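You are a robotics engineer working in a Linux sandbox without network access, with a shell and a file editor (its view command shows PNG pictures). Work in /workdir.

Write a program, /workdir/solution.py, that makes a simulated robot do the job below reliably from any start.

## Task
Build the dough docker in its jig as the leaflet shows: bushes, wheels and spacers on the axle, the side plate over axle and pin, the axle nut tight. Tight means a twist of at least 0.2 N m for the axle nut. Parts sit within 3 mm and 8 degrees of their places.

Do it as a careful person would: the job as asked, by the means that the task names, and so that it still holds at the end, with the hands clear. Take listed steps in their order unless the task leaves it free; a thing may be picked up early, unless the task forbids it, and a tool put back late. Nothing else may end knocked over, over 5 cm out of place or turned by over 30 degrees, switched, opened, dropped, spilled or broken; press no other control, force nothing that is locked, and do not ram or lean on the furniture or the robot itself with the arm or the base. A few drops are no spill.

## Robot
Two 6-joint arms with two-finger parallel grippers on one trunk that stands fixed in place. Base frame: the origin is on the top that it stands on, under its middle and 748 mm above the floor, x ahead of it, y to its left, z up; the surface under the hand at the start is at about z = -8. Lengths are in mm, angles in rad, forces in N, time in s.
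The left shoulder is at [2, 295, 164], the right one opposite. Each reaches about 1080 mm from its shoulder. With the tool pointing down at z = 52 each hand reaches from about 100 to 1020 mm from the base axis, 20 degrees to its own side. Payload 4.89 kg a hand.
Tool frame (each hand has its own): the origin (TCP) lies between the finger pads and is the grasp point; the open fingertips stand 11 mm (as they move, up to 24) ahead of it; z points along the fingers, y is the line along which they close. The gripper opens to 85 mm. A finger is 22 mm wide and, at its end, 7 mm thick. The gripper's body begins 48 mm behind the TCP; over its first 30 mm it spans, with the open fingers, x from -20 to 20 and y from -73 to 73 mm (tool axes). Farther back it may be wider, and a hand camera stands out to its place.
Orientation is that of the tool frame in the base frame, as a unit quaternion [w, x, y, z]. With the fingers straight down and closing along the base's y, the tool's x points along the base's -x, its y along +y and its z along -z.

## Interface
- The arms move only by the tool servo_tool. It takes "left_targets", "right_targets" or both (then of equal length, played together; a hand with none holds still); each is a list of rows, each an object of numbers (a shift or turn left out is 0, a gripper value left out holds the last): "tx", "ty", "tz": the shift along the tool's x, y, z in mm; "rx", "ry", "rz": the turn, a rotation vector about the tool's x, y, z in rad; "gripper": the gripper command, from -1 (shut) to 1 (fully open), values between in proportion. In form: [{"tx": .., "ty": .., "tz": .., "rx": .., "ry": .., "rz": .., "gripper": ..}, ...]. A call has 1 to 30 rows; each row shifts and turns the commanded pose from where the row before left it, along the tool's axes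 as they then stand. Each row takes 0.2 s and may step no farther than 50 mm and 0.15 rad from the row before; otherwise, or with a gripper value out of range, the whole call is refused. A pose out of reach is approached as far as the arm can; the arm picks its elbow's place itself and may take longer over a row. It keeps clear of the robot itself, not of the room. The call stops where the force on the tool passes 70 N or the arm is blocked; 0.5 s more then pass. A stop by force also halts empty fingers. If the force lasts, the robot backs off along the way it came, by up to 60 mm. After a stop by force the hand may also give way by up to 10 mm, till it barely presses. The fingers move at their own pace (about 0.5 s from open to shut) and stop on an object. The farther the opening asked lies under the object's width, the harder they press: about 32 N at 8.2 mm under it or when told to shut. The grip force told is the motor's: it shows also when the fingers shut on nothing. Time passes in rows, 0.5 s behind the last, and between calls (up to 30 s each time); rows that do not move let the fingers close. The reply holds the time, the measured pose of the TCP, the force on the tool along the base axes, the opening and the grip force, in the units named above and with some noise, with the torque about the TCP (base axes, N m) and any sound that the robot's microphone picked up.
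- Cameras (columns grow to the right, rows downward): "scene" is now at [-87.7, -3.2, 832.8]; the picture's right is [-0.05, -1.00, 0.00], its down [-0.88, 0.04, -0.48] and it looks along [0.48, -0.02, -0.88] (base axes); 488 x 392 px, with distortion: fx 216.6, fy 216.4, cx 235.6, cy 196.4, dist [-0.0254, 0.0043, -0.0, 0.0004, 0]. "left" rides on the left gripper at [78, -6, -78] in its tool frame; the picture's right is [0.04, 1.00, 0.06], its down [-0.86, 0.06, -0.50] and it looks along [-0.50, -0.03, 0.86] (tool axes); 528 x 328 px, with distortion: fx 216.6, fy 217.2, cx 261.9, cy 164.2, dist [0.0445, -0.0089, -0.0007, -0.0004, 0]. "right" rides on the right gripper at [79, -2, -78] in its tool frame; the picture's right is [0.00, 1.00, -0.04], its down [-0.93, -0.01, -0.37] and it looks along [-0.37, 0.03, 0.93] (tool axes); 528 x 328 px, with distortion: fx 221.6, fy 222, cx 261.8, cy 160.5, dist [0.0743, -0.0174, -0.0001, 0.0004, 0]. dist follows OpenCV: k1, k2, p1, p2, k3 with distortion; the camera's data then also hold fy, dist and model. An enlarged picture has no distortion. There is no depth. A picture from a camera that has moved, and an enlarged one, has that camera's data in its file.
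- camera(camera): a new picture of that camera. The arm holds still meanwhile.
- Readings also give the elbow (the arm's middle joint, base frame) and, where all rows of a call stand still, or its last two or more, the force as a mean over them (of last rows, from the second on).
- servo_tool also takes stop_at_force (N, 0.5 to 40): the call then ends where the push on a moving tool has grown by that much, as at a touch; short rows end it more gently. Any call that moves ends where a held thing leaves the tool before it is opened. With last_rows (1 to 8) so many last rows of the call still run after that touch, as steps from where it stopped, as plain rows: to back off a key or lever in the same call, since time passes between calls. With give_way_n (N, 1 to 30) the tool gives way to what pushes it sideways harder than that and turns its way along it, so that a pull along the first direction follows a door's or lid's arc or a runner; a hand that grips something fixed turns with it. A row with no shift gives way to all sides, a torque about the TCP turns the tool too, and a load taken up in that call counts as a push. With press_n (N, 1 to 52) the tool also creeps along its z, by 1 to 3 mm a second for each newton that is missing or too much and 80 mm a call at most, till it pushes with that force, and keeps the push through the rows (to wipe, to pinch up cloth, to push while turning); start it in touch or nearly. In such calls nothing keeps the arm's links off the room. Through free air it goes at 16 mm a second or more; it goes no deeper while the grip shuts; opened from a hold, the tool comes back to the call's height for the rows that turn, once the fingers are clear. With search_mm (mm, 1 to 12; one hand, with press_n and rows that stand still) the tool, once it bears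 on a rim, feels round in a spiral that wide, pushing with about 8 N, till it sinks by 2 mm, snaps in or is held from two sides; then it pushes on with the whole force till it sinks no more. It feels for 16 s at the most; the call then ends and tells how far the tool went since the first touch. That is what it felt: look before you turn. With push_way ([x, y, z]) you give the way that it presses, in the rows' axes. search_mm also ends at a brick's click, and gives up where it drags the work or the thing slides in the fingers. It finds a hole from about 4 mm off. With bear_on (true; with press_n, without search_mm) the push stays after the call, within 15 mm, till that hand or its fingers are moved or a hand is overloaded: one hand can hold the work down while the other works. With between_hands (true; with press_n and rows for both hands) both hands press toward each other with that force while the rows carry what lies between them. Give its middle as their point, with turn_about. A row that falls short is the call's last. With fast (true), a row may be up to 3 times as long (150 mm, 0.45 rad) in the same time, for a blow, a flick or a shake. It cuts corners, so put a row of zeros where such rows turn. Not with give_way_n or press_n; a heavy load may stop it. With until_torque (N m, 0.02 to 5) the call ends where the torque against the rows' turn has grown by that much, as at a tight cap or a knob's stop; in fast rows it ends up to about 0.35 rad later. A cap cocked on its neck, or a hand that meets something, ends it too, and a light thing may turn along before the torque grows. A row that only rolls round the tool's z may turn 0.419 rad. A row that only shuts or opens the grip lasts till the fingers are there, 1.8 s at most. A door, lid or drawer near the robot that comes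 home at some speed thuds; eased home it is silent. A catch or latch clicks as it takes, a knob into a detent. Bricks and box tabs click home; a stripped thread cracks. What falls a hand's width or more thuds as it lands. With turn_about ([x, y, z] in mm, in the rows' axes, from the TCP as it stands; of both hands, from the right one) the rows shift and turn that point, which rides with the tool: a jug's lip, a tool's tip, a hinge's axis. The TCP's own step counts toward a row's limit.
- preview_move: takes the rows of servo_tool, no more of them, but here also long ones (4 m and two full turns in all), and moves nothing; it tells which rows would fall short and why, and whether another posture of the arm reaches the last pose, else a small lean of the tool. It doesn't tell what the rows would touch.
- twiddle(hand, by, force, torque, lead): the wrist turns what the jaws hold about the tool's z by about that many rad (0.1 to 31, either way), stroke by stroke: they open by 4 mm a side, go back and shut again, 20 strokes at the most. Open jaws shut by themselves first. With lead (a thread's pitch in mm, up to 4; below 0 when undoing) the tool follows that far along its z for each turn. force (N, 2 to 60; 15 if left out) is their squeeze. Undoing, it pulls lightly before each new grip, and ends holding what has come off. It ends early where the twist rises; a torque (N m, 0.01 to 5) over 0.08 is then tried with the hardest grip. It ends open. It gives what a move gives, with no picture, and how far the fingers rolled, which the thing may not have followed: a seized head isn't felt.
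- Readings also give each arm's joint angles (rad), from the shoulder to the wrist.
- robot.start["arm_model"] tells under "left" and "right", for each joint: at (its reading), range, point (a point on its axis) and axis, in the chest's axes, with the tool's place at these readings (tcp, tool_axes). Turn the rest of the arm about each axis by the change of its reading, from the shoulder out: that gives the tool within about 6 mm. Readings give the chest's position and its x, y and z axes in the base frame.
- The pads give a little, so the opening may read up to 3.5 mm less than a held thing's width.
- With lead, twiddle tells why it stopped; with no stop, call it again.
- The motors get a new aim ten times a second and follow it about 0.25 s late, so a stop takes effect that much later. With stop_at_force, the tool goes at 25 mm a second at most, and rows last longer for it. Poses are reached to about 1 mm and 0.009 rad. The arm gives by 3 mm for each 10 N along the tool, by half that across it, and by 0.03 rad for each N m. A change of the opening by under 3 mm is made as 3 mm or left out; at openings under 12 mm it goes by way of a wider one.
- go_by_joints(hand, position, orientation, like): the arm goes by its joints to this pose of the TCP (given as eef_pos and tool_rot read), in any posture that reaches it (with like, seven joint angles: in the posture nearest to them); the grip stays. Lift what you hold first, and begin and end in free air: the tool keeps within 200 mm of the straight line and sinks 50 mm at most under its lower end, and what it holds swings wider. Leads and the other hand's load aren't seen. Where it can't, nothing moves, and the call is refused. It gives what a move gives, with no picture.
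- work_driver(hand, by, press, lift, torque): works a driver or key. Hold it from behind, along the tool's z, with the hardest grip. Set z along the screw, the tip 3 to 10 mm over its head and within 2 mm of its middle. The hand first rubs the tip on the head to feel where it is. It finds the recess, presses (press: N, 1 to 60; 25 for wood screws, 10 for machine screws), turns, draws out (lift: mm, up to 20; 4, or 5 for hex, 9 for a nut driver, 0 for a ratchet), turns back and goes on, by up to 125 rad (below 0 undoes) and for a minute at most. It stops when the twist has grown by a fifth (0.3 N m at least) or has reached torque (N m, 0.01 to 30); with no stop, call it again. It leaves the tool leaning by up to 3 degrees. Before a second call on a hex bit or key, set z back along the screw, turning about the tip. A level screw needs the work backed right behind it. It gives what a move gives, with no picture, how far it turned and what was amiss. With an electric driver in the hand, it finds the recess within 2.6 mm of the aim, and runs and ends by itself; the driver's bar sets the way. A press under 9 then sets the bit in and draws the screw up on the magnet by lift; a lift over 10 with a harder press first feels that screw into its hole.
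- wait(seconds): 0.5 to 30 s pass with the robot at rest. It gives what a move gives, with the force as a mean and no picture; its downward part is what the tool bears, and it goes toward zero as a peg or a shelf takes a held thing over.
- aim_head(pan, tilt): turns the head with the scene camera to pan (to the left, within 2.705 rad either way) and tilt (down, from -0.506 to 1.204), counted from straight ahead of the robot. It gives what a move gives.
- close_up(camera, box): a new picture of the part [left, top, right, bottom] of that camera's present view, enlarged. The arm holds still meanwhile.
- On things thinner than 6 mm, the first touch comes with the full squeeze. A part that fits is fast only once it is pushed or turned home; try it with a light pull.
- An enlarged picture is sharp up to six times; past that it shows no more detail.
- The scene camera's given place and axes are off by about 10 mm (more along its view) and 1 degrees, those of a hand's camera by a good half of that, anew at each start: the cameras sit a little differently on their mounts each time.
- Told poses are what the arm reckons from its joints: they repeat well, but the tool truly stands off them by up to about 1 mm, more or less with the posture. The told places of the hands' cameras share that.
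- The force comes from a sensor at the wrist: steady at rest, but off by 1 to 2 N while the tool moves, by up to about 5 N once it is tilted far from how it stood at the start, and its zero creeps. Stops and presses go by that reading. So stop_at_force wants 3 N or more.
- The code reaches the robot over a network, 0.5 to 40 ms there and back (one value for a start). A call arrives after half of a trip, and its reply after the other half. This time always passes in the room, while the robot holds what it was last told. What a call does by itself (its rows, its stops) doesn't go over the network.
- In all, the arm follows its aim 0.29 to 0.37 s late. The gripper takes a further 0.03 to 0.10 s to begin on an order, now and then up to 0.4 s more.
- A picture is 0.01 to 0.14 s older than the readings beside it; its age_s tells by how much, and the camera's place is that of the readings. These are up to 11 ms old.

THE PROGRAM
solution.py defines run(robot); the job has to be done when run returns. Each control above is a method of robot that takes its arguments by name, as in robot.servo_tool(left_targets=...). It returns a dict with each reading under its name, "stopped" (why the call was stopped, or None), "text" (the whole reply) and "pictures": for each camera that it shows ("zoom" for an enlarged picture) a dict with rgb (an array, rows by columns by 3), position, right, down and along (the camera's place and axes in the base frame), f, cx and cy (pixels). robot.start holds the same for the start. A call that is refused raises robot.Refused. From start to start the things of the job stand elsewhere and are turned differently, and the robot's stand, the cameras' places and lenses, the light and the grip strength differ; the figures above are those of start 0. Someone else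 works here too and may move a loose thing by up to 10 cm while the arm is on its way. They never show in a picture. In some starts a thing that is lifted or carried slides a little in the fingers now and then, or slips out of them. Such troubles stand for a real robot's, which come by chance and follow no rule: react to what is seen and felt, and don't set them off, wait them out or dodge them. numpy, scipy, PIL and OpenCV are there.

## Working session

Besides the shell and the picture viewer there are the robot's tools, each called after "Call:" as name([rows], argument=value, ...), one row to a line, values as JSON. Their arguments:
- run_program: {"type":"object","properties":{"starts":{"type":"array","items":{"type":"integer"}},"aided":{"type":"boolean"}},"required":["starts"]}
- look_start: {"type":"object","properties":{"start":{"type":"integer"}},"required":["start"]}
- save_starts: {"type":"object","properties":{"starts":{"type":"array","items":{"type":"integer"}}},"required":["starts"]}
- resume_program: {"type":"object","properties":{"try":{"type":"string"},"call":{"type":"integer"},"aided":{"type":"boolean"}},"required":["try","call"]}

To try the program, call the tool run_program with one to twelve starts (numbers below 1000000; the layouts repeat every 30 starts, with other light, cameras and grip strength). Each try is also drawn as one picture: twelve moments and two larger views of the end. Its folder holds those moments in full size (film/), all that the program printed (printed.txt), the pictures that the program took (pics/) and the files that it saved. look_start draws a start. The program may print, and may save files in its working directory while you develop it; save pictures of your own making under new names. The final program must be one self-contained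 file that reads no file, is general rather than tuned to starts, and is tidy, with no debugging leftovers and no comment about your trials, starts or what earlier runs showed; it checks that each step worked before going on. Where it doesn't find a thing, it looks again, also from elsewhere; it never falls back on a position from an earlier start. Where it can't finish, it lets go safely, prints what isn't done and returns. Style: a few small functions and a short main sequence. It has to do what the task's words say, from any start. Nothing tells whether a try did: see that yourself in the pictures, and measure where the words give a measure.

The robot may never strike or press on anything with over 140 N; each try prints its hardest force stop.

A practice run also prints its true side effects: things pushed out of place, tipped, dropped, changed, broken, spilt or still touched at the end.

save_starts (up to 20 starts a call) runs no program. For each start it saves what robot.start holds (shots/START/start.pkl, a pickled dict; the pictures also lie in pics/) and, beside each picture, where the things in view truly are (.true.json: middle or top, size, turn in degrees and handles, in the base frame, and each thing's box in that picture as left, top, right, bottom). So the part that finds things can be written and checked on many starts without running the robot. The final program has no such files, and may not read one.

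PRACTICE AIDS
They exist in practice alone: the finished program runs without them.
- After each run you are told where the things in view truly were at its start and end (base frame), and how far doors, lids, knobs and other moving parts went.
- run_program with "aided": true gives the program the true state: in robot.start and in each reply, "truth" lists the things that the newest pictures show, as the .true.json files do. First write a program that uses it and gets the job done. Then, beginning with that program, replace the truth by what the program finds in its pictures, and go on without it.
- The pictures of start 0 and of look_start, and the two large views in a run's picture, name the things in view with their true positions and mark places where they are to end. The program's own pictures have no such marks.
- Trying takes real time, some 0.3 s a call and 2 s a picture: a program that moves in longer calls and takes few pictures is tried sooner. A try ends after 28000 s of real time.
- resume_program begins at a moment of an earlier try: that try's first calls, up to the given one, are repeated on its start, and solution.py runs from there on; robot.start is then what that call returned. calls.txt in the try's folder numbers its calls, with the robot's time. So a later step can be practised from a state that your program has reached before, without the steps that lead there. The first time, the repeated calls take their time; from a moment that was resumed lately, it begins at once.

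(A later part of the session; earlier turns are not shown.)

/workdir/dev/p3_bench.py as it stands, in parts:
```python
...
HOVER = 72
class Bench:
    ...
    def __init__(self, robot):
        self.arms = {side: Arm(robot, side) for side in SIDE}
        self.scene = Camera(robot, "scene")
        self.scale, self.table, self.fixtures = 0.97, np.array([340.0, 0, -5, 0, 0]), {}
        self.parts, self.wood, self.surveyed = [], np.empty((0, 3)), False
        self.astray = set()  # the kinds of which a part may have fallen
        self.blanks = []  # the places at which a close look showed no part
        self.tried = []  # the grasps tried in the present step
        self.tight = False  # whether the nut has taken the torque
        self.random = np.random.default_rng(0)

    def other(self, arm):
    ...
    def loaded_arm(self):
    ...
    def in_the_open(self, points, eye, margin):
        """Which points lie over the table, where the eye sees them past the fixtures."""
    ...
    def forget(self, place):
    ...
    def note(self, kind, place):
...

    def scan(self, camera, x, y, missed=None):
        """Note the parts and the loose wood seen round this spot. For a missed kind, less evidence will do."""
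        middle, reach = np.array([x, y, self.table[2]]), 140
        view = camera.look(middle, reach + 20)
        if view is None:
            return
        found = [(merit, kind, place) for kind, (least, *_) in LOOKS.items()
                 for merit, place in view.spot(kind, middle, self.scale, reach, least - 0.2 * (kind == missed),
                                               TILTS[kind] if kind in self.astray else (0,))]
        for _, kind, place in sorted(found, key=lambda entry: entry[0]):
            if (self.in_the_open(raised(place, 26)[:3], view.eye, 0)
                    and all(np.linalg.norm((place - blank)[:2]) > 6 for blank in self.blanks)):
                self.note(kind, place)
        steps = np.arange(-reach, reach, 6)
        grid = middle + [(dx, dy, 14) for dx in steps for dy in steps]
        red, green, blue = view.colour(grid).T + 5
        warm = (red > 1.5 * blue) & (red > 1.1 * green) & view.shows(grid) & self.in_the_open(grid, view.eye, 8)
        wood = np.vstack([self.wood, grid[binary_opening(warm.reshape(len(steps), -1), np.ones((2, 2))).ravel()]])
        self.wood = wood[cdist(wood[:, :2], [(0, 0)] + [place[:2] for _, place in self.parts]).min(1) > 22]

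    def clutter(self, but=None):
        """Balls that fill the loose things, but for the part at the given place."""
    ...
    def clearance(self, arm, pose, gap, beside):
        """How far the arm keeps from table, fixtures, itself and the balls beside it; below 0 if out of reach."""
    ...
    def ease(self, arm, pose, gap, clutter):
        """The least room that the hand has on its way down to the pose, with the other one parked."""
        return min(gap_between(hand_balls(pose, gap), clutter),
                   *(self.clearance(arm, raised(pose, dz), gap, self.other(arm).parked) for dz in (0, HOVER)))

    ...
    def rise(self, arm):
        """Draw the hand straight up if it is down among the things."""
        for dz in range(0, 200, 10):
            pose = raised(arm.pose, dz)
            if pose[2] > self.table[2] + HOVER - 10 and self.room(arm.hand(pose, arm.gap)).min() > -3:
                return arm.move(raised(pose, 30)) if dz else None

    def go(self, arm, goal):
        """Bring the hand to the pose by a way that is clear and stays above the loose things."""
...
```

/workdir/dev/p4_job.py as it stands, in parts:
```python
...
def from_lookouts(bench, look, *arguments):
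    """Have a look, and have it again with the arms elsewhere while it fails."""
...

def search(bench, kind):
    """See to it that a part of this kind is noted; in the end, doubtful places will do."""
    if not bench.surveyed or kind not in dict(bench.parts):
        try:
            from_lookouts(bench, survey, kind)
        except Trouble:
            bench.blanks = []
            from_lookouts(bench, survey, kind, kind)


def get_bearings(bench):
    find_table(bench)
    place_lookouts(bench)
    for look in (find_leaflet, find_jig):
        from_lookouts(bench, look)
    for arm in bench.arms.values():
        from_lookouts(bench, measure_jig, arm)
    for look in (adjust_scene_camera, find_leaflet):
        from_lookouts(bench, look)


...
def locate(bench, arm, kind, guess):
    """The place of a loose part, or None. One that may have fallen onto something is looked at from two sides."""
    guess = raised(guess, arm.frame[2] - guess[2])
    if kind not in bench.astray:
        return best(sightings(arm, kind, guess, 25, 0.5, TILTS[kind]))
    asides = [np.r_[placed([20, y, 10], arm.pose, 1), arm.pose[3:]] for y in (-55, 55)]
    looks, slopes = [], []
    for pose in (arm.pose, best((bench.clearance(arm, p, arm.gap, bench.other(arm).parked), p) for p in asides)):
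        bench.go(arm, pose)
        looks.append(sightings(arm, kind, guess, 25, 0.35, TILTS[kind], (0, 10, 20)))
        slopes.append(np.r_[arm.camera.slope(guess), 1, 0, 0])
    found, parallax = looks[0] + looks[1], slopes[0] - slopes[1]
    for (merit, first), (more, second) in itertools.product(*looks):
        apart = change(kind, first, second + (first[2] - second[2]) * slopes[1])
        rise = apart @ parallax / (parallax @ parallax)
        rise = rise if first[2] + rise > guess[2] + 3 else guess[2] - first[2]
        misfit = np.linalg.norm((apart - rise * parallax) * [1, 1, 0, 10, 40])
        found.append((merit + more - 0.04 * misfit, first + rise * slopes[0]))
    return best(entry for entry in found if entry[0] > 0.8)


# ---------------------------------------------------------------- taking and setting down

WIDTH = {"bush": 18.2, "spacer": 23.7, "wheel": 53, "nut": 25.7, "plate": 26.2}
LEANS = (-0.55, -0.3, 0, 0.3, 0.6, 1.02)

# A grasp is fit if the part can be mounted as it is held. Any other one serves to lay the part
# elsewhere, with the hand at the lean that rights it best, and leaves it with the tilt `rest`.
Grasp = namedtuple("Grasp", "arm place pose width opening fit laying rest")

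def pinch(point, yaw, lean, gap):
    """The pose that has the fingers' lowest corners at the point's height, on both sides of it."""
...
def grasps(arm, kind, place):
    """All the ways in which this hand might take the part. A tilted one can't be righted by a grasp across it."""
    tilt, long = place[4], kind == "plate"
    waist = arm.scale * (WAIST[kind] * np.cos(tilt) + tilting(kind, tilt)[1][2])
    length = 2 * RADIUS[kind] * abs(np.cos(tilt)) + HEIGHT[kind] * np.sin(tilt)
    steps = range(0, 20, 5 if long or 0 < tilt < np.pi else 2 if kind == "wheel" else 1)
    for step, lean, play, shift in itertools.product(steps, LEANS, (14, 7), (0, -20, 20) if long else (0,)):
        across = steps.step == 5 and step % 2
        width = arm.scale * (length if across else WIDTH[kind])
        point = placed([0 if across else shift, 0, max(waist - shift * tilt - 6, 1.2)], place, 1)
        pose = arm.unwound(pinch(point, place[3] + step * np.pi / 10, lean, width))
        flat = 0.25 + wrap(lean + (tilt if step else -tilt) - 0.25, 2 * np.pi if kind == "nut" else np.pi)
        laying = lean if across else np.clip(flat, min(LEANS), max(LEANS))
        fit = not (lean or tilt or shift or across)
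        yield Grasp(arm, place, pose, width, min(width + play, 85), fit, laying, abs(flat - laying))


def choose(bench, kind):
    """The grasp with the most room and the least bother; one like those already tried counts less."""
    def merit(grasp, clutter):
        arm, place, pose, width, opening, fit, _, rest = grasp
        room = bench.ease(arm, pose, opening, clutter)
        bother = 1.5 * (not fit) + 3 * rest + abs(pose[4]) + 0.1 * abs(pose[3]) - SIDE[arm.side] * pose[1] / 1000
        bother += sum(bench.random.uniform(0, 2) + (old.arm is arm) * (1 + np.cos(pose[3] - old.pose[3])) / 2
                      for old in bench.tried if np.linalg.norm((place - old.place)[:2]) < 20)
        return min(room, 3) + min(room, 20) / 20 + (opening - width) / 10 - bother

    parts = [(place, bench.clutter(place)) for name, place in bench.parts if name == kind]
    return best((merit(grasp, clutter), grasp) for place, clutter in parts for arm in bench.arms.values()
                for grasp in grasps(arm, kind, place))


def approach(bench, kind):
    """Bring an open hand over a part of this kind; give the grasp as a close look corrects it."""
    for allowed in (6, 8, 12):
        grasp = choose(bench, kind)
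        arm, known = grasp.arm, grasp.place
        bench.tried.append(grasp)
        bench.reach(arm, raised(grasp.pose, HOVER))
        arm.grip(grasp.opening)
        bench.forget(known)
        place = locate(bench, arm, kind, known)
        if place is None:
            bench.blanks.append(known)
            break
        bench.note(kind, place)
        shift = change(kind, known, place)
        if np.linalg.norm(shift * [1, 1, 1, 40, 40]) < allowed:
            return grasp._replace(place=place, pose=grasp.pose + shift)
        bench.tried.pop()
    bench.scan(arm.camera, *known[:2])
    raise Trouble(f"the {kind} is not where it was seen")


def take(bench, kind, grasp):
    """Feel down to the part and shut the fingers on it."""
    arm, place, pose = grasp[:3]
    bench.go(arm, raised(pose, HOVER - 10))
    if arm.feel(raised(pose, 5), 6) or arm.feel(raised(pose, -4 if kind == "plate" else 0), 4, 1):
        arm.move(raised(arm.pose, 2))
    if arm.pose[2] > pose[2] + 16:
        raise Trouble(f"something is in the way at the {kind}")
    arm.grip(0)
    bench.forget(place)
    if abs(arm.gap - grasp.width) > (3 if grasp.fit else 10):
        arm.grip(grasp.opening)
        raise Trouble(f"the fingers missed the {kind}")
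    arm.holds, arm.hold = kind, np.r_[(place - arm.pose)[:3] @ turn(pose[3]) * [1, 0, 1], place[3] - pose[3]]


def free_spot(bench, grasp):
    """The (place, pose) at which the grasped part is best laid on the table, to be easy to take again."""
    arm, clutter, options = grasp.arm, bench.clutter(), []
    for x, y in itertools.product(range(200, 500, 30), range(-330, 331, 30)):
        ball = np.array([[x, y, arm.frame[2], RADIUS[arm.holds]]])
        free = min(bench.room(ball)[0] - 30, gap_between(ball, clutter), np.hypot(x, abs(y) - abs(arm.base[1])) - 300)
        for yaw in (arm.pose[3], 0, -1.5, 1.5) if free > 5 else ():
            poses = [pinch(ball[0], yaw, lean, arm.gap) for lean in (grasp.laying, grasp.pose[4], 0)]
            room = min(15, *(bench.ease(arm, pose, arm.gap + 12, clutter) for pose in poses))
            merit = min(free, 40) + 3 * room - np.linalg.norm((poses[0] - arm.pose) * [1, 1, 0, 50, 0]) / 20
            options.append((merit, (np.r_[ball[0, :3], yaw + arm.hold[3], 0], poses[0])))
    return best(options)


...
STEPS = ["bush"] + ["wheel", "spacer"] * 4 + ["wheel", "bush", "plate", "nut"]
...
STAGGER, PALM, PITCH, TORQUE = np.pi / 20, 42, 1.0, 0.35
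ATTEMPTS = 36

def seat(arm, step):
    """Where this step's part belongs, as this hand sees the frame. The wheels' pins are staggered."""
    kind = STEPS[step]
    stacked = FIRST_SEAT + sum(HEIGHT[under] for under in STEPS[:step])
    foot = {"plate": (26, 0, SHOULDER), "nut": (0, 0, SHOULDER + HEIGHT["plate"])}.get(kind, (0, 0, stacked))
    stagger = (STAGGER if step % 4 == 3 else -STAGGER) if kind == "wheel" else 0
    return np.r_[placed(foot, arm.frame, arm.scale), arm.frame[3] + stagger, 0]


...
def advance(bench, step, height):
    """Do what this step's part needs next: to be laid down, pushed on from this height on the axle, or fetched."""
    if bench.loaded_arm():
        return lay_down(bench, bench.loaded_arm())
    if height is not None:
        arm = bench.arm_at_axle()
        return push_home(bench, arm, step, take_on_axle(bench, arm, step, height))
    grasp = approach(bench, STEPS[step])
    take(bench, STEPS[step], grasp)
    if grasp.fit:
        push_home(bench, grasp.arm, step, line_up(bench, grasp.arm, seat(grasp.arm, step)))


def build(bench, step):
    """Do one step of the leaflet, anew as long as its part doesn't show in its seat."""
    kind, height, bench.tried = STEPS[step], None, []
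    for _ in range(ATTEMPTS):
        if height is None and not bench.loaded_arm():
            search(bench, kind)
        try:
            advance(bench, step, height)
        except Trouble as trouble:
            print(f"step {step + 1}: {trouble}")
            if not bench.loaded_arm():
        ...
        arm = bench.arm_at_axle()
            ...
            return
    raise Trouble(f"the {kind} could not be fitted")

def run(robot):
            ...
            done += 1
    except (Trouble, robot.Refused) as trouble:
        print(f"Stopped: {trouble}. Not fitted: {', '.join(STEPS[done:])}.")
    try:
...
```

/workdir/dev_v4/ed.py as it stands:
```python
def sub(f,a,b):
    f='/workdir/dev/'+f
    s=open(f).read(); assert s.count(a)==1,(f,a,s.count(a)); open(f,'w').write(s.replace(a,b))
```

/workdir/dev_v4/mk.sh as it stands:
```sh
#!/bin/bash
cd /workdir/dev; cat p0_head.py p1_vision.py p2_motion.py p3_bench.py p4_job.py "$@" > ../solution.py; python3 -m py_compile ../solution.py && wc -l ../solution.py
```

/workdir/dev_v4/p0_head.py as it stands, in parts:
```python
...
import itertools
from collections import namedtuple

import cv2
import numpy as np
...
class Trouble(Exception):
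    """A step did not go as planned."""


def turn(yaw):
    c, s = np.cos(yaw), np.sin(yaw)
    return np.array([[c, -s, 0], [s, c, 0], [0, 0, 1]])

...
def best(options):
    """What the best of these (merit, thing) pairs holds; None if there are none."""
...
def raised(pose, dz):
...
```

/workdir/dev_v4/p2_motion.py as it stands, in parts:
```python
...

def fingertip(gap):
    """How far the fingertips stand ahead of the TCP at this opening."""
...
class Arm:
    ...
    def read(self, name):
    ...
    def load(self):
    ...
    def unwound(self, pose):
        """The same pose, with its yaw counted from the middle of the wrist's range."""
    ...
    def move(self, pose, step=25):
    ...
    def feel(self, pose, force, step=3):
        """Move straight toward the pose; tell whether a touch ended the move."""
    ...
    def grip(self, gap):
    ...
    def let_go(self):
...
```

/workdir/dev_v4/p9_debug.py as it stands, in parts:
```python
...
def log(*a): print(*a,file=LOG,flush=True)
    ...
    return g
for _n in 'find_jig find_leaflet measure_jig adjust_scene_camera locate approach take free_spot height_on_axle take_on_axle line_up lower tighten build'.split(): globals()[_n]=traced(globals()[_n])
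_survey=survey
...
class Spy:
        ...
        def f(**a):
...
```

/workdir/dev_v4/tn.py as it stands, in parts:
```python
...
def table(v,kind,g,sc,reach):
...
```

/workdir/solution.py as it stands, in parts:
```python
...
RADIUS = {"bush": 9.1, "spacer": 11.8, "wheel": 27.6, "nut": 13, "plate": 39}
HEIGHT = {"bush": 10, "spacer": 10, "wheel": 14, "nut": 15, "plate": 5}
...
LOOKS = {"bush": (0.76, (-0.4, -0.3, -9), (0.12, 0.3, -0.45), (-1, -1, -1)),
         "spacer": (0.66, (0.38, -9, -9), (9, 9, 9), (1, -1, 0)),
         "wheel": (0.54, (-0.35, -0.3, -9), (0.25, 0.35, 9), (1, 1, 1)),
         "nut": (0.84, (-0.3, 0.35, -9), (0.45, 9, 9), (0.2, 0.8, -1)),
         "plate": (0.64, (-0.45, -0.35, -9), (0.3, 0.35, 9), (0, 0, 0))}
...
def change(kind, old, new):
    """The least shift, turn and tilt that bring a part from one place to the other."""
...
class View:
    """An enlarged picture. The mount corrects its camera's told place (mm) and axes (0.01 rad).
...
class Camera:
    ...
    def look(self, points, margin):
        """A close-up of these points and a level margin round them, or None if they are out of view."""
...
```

```bash
cd /workdir/dev && python3 - <<'EOF'
exec(open('ed.py').read())
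sub('p0_head.py','''    """A step did not go as planned."""
''','''    """A step did not go as planned."""


class Stuck(Exception):
    """The job cannot go on."""
''')
sub('p2_motion.py','''def fingertip(gap):''','''def backed(pose, dz):
    """The pose, drawn up by dz and back the way that the hand leans."""
    return pose + dz * np.r_[turn(pose[3]) @ [pose[4], 0, 1], 0, 0]


def fingertip(gap):''')
sub('p3_bench.py','self.clearance(arm, raised(pose, dz), gap, self.other(arm).parked)','self.clearance(arm, backed(pose, dz), gap, self.other(arm).parked)')
sub('p3_bench.py','''        """Draw the hand straight up if it is down among the things."""
        for dz in range(0, 200, 10):
            pose = raised(arm.pose, dz)''','''        """Draw the hand up if it is down among the things."""
        for dz in range(0, 200, 10):
            pose = backed(arm.pose, dz)''')
sub('p3_bench.py','return arm.move(raised(pose, 30)) if dz else None','return arm.move(backed(pose, 30)) if dz else None')
sub('p3_bench.py','''    def scan(self, camera''','''    def blank(self, place):
        return any(np.linalg.norm((place - blank)[:2]) < 6 for blank in self.blanks)

    def scan(self, camera''')
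sub('p3_bench.py','''            if (self.in_the_open(raised(place, 26)[:3], view.eye, 0)
                    and all(np.linalg.norm((place - blank)[:2]) > 6 for blank in self.blanks)):''','''            if self.in_the_open(raised(place, 26)[:3], view.eye, 0) and not self.blank(place):''')
sub('p3_bench.py','# the kinds of which a part may have fallen','# the kinds of which a part may lie askew or on something')
s=open('p4_job.py').read()
a=s.index('def search(bench'); b=s.index('def get_bearings')
s=s[:a]+'''def search(bench, kind, missed=None):
    """Whether a part of this kind is noted, after a survey if one is due."""
    if not bench.surveyed or kind not in dict(bench.parts):
        with suppress(Trouble):
            from_lookouts(bench, survey, kind, missed)
    return kind in dict(bench.parts)


'''+s[b:]
open('p4_job.py','w').write(s)
sub('p0_head.py','from collections import namedtuple\n','from collections import namedtuple\nfrom contextlib import suppress\n')
sub('p4_job.py','One that may have fallen onto something is looked at from two sides.','One that may lie on something is looked at from two sides.')
sub('p4_job.py','''    return best(entry for entry in found if entry[0] > 0.8)
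''','''    return best(entry for entry in found if entry[0] > 0.8)


def find_rider(bench, arm, kind, place):
    """The (kind, place) of a part that lies on this one, or None."""
    top, reach = raised(place, arm.scale * HEIGHT[kind]), 0.8 * RADIUS[kind]
    view = arm.camera.look(top[:3], 55)
    return best((merit, (other, spot)) for other in LOOKS if view and other != kind
                for merit, spot in view.spot(other, top, arm.scale, reach, LOOKS[other][0])
                if np.linalg.norm((spot - top)[:2]) < reach and not bench.blank(spot))
''')
sub('p4_job.py','"arm place pose width opening fit laying rest"','"arm kind place pose width opening fit laying rest"')
sub('p4_job.py','yield Grasp(arm, place, pose,','yield Grasp(arm, kind, place, pose,')
sub('p4_job.py','def choose(bench, kind):','def choose(bench, parts):')
sub('p4_job.py','arm, place, pose, width, opening, fit, _, rest = grasp','arm, _, place, pose, width, opening, fit, _, rest = grasp')
sub('p4_job.py','''    parts = [(place, bench.clutter(place)) for name, place in bench.parts if name == kind]
    return best((merit(grasp, clutter), grasp) for place, clutter in parts for arm in bench.arms.values()''','''    parts = [(kind, place, bench.clutter(place)) for kind, place in parts]
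    return best((merit(grasp, clutter), grasp) for kind, place, clutter in parts for arm in bench.arms.values()''')
s=open('p4_job.py').read()
a=s.index('def approach(bench'); b=s.index('def free_spot')
s=s[:a]+'''def approach(bench, parts):
    """Bring an open hand over one of these parts; give the grasp as a close look corrects it."""
    for allowed in (6, 8, 12):
        grasp = choose(bench, parts)
        arm, kind, known = grasp[:3]
        bench.tried.append(grasp)
        bench.reach(arm, backed(grasp.pose, HOVER))
        arm.grip(grasp.opening)
        bench.forget(known)
        place = locate(bench, arm, kind, known)
        if place is None:
            bench.blanks.append(known)
            break
        bench.note(kind, place)
        parts, shift = [(kind, place)], change(kind, known, place)
        if np.linalg.norm(shift * [1, 1, 1, 40, 40]) < allowed:
            return grasp._replace(place=place, pose=grasp.pose + shift)
        bench.tried.pop()
    bench.scan(arm.camera, *known[:2])
    raise Trouble(f"the {kind} is not where it was seen")


def approach_cover(bench, parts):
    """Bring a hand over the first of these parts that rests on something; give the grasp to lay it aside, or None."""
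    for kind, place in sorted(parts, key=lambda part: -RADIUS[part[0]]):
        bench.astray.add(kind)
        with suppress(Trouble):
            grasp = approach(bench, [(kind, place)])
            if grasp.place[2] > grasp.arm.frame[2] + 3 or 0 < grasp.place[4] < np.pi / 2:
                return grasp._replace(fit=False)
            bench.tried.pop()
    return None


def approach_next(bench, kind):
    """Bring a hand over a part of this kind, or over one that covers it. In the end, doubtful places will do."""
    if not search(bench, kind):
        cover = approach_cover(bench, bench.parts)
        if cover:
            return cover
        bench.blanks = []
        if not search(bench, kind, missed=kind):
            raise Stuck(f"no {kind} is to be seen")
    grasp = approach(bench, [part for part in bench.parts if part[0] == kind])
    rider = find_rider(bench, *grasp[:3])
    if rider:
        bench.astray.add(rider[0])
        return approach(bench, [rider])._replace(fit=False)
    return grasp


def take(bench, grasp):
    """Feel down to the part and shut the fingers on it. For the thin plate, they first feel for the table."""
    arm, kind, place, pose, width, opening = grasp[:6]
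    deeper, tolerance = 4 if kind == "plate" else 0, 3 if grasp.fit else 10
    bench.go(arm, backed(pose, HOVER - 10))
    if arm.feel(backed(pose, 5), 6) or arm.feel(raised(pose, -deeper), 4, 1) or deeper:
        arm.move(raised(arm.pose, fingertip(width) - fingertip(opening) + 0.8))
    if arm.pose[2] > pose[2] + 16:
        raise Trouble(f"something is in the way at the {kind}")
    arm.grip(max(width - tolerance - 3, 0))
    if abs(arm.gap - width) > tolerance:
        arm.grip(opening)
        raise Trouble(f"the fingers missed the {kind}")
    bench.forget(place)
    arm.holds, arm.hold = kind, np.r_[(place - arm.pose)[:3] @ turn(pose[3]) * [1, 0, 1], place[3] - pose[3]]
    arm.grip(0)


'''+s[b:]
open('p4_job.py','w').write(s)
sub('p4_job.py','''    kind = STEPS[step]
    grasp = next(grasp for grasp in grasps(arm, kind, raised(seat(arm, step), height)) if grasp.fit)''','''    grasp = next(grasp for grasp in grasps(arm, STEPS[step], raised(seat(arm, step), height)) if grasp.fit)''')
sub('p4_job.py','''    take(bench, kind, grasp)
    return raised''','''    take(bench, grasp)
    return raised''')
sub('p4_job.py','''    grasp = approach(bench, STEPS[step])
    take(bench, STEPS[step], grasp)''','''    grasp = approach_next(bench, STEPS[step])
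    take(bench, grasp)''')
sub('p4_job.py','''        if height is None and not bench.loaded_arm():
            search(bench, kind)
''','')
sub('p4_job.py','raise Trouble(f"the {kind} could not be fitted")','raise Stuck(f"the {kind} could not be fitted")')
sub('p4_job.py','''    except (Trouble, robot.Refused) as trouble:
        print(f"Stopped''','''    except (Stuck, Trouble, robot.Refused) as trouble:
        print(f"Stopped''')
sub('p4_job.py','ATTEMPTS = 36','ATTEMPTS = 30')
sub('p9_debug.py',"locate approach take","locate approach approach_cover find_rider take")
EOF
./mk.sh; awk 'length>120{print FILENAME": "FNR": "length}' ../solution.py; ./mk.sh p9_debug.py
cat > ridertest.py <<'EOF'
import os; os.environ['OMP_NUM_THREADS']='1'
exec(open('/workdir/dev/tv.py').read())
cv2.setNumThreads(1)
from multiprocessing import Pool
def work(f):
    d=pickle.load(open(f,'rb')); out=[]; t=time.time(); n=0
    for s in d['sights']:
        if s['holds'] or s['found'] is None or s['guess'][2]>5 or s['pose'][2]>130: continue
        v=View(d['pics'][s['n']],s['mount']); kind=s['kind']; n+=1
        top,reach=raised(s['found'],s['scale']*HEIGHT[kind]),0.8*RADIUS[kind]
        for o in LOOKS:
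            if o!=kind:
                for m,p in v.spot(o,top,s['scale'],reach,LOOKS[o][0]-0.2):
                    if np.linalg.norm((p-top)[:2])<reach: out.append('%d %s on %s %.2f'%(s['call'],o,kind,m-LOOKS[o][0]))
    return f.split('/')[-2],n,round(time.time()-t),out
with Pool(2) as P:
    for r in P.map(work,sorted(glob.glob('/workdir/runs/02[1-4]*/dbg.pkl')),1): print(*r)
EOF
python3 ridertest.py
```

```text
1196 ../solution.py
1261 ../solution.py
021_start32 17 5 []
021_start36 22 6 []
021_start37 25 7 []
021_start39 46 13 []
021_start40 19 5 []
021_start41 18 5 []
022_start0 27 8 []
022_start3 24 7 []
022_start35 34 11 []
022_start38 15 4 []
022_start39 18 5 []
022_start64 21 6 []
023_start31 21 6 []
023_start33 16 4 []
023_start61 17 5 []
023_start64 21 6 []
023_start66 20 5 []
023_start70 17 5 []
024_start101 23 6 []
024_start12 23 6 []
024_start13 21 5 []
024_start14 22 6 []
024_start15 14 4 []
024_start16 10 3 []
024_start17 27 8 []
024_start92 16 4 []
024_start95 28 7 []
024_start97 24 6 []
024_start98 15 4 []
024_start99 23 6 []
```

```bash
cd /workdir/dev && python3 - <<'EOF'
exec(open('ed.py').read())
sub('p4_job.py','''    if abs(arm.gap - width) > tolerance:
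        arm.grip(opening)
        raise Trouble(f"the fingers missed the {kind}")
    bench.forget(place)
''','''    bench.forget(place)
    if abs(arm.gap - width) > tolerance:
        arm.grip(opening)
        raise Trouble(f"the fingers missed the {kind}")
''')
EOF
cat > x_pile.py <<'EOF'

# experiment: pile parts before the job, in layouts whose jig stands at these places
PILES={(269,-63):[('nut','wheel',4),('bush','wheel',8),('spacer','plate',3),('wheel','wheel',9)],
       (295,-45):[('nut','plate',2),('bush','spacer',1),('spacer','wheel',6),('wheel','spacer',2)]}
_gb=get_bearings
def get_bearings(b):
    _gb(b)
    todo=[v for k,v in PILES.items() if np.linalg.norm(b.fixtures['jig'][0][:2]-k)<6]
    if not todo: return
    search(b,'plate'); search(b,'nut'); used=[]
    free=lambda kind:[p for p in b.parts if p[0]==kind and all(np.linalg.norm((p[1]-u)[:2])>20 for u in used)]
    for top,base,off in todo[0]:
        try:
            under=approach(b,free(base)).place; used.append(under)
            g=approach(b,free(top)); take(b,g); arm=g.arm
            pose=arm.unwound(pinch(under[:3]+[0,off,HEIGHT[base]+1.2],0,0,arm.gap))
            b.reach(arm,raised(pose,HOVER)); arm.feel(raised(pose,8),5); arm.feel(raised(pose,-3),4,1); arm.let_go(); arm.move(raised(pose,HOVER))
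            print('piled',top,'on',base,under[:2])
        except Trouble as t: print('pile',top,base,t)
    b.parts,b.surveyed,b.astray,b.tried=[],False,set(),[]
    log('PILED')
EOF
./mk.sh p9_debug.py x_pile.py
```

```text
1282 ../solution.py
```

Call:
run_program(starts=[16,17,33,99], aided=true)

```text
start 16: the program ran to its end; ended at 1732 s after 753 calls; force stops 0; side effects: none; picture: runs/027_start16/film.png
truly, at the start (base frame, mm): end bush middle [535.0, -208.0, -2.0], turned -154.0 degrees; pin wheel middle [424.0, -166.0, 0.0], turned 155.0 degrees; spacer ring middle [298.0, -254.0, -2.0], turned 98.0 degrees; pin wheel middle [323.0, 183.0, 0.0], turned 26.0 degrees; spacer ring middle [174.0, -116.0, -2.0], turned 106.0 degrees; pin wheel middle [257.0, 320.0, 0.0], turned -172.0 degrees; spacer ring middle [178.0, 84.0, -2.0], turned 160.0 degrees; pin wheel middle [167.0, -3.0, 0.0], turned -1.0 degrees; spacer ring middle [306.0, -17.0, -2.0], turned 150.0 degrees; pin wheel middle [228.0, 165.0, 0.0], turned -120.0 degrees; end bush middle [505.0, -132.0, -2.0], turned -74.0 degrees; side plate middle [269.0, 319.0, 9.0], turned 131.0 degrees; leaflet middle [578.0, 149.0, 126.0], turned -78.0 degrees; docker frame middle [356.0, 72.0, 82.0], turned -77.0 degrees; wooden rest middle [444.0, -30.0, 0.0], turned -63.0 degrees
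truly, at the end (base frame, mm): pin wheel middle [274.0, 54.0, 30.0], turned 150.0 degrees; pin wheel middle [273.0, 54.0, 100.0], turned 58.0 degrees; pin wheel middle [274.0, 54.0, 123.0], turned -140.0 degrees; pin wheel middle [274.0, 54.0, 76.0], turned -31.0 degrees; pin wheel middle [274.0, 54.0, 53.0], turned -88.0 degrees; end bush middle [274.0, 53.0, 135.0], turned -61.0 degrees; side plate middle [298.0, 59.0, 144.0], turned -167.0 degrees; axle nut middle [274.0, 53.0, 153.0], turned 28.0 degrees; leaflet middle [578.0, 149.0, 126.0], turned -78.0 degrees
step 2: the wheel has slid in the fingers
step 6: the wheel slipped out of the fingers
step 10: the fingers missed the wheel
real 2881 s, 753 calls, 294 pics

start 17: the program ran to its end; ended at 2704 s after 847 calls; force stops 0; side effects: none; picture: runs/027_start17/film.png
truly, at the start (base frame, mm): 
truly, at the end (base frame, mm): pin wheel middle [172.0, -54.0, 79.0], turned -58.0 degrees; pin wheel middle [172.0, -54.0, 56.0], turned 67.0 degrees; pin wheel middle [172.0, -54.0, 126.0], turned 50.0 degrees; spacer ring middle [173.0, -54.0, 44.0], turned -154.0 degrees; pin wheel middle [172.0, -55.0, 33.0], turned 159.0 degrees; pin wheel middle [172.0, -54.0, 102.0], turned -40.0 degrees; end bush middle [172.0, -54.0, 137.0], turned 40.0 degrees; side plate middle [196.0, -60.0, 146.0], turned -14.0 degrees; axle nut middle [172.0, -54.0, 156.0], turned 148.0 degrees; leaflet middle [524.0, -129.0, 131.0], turned -105.0 degrees
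step 2: the wheel has slid in the fingers
real 5908 s, 847 calls, 343 pics

start 33: the program ran to its end; ended at 1503 s after 708 calls; force stops 0; side effects: none; picture: runs/027_start33/film.png
truly, at the start (base frame, mm): end bush middle [514.0, -293.0, 0.0], turned 47.0 degrees; pin wheel middle [347.0, 101.0, 2.0], turned -38.0 degrees; spacer ring middle [281.0, -128.0, 0.0], turned 85.0 degrees; pin wheel middle [393.0, 36.0, 2.0], turned -112.0 degrees; spacer ring middle [313.0, -230.0, 0.0], turned 95.0 degrees; pin wheel middle [224.0, 118.0, 2.0], turned 7.0 degrees; spacer ring middle [495.0, -168.0, 0.0], turned 103.0 degrees; pin wheel middle [460.0, 142.0, 2.0], turned -126.0 degrees; spacer ring middle [313.0, -170.0, 0.0], turned 171.0 degrees; pin wheel middle [263.0, 258.0, 2.0], turned -126.0 degrees; side plate middle [370.0, -407.0, -2.0], turned 162.0 degrees; axle nut middle [205.0, -136.0, 3.0], turned 159.0 degrees; docker frame middle [355.0, -61.0, 86.0], turned -89.0 degrees; leaflet middle [643.0, -6.0, 125.0], turned -85.0 degrees
truly, at the end (base frame, mm): end bush middle [269.0, -62.0, 138.0], turned 56.0 degrees; pin wheel middle [269.0, -62.0, 127.0], turned -44.0 degrees; pin wheel middle [269.0, -62.0, 103.0], turned 10.0 degrees; spacer ring middle [269.0, -63.0, 68.0], turned 65.0 degrees; pin wheel middle [268.0, -62.0, 80.0], turned -7.0 degrees; spacer ring middle [268.0, -63.0, 44.0], turned 89.0 degrees; pin wheel middle [269.0, -63.0, 33.0], turned -117.0 degrees; spacer ring middle [269.0, -63.0, 91.0], turned -171.0 degrees; pin wheel middle [268.0, -63.0, 56.0], turned 121.0 degrees; side plate middle [294.0, -62.0, 148.0], turned -179.0 degrees; axle nut middle [269.0, -63.0, 157.0],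 turned 102.0 degrees; wooden rest middle [420.0, -206.0, 3.0], turned -76.0 degrees
pile nut wheel the fingers missed the nut
piled bush on wheel [224.2 117.9]
piled spacer on plate [ 369.4 -406.8]
piled wheel on wheel [347.3 100.5]
step 4: the wheel is not where it was seen
real 2499 s, 708 calls, 228 pics

start 99: the program ran to its end; ended at 6524 s after 1669 calls; force stops 0; side effects: none; picture: runs/027_start99/film.png
truly, at the start (base frame, mm): end bush middle [233.0, -370.0, 2.0], turned 172.0 degrees; pin wheel middle [493.0, 28.0, 3.0], turned 162.0 degrees; spacer ring middle [426.0, -296.0, 2.0], turned 40.0 degrees; pin wheel middle [216.0, -50.0, 3.0], turned 165.0 degrees; spacer ring middle [519.0, -91.0, 2.0], turned 6.0 degrees; pin wheel middle [442.0, -154.0, 3.0], turned 96.0 degrees; spacer ring middle [550.0, 155.0, 2.0], turned -57.0 degrees; pin wheel middle [346.0, 259.0, 3.0], turned -135.0 degrees; spacer ring middle [206.0, 224.0, 2.0], turned -9.0 degrees; pin wheel middle [208.0, 82.0, 3.0], turned 65.0 degrees; end bush middle [168.0, -78.0, 2.0], turned 58.0 degrees; side plate middle [355.0, 65.0, -1.0], turned 23.0 degrees; axle nut middle [475.0, -199.0, 4.0], turned -139.0 degrees; leaflet middle [670.0, -87.0, 138.0], turned -104.0 degrees; docker frame middle [377.0, -59.0, 85.0], turned -100.0 degrees; wooden rest middle [329.0, -223.0, 4.0], turned -127.0 degrees
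truly, at the end (base frame, mm): pin wheel middle [295.0, -44.0, 33.0], turned -163.0 degrees; pin wheel middle [295.0, -44.0, 125.0], turned -163.0 degrees; spacer ring middle [296.0, -44.0, 67.0], turned 58.0 degrees; pin wheel middle [295.0, -44.0, 79.0], turned 124.0 degrees; spacer ring middle [295.0, -45.0, 45.0], turned -65.0 degrees; pin wheel middle [296.0, -44.0, 56.0], turned -145.0 degrees; pin wheel middle [295.0, -44.0, 102.0], turned 70.0 degrees; end bush middle [295.0, -44.0, 136.0], turned 28.0 degrees; side plate middle [320.0, -49.0, 145.0], turned -9.0 degrees; axle nut middle [295.0, -45.0, 155.0], turned 96.0 degrees
piled nut on plate [355.5  64.1]
piled bush on spacer [ 425.5 -295.1]
piled spacer on wheel [347.  258.1]
piled wheel on spacer [205.8 223.5]
step 3: the spacer is not where it was seen
step 4: the fingers missed the wheel
step 9: the spacer is not where it was seen
step 9: the spacer is not where it was seen
real 9712 s, 1669 calls, 900 pics
```

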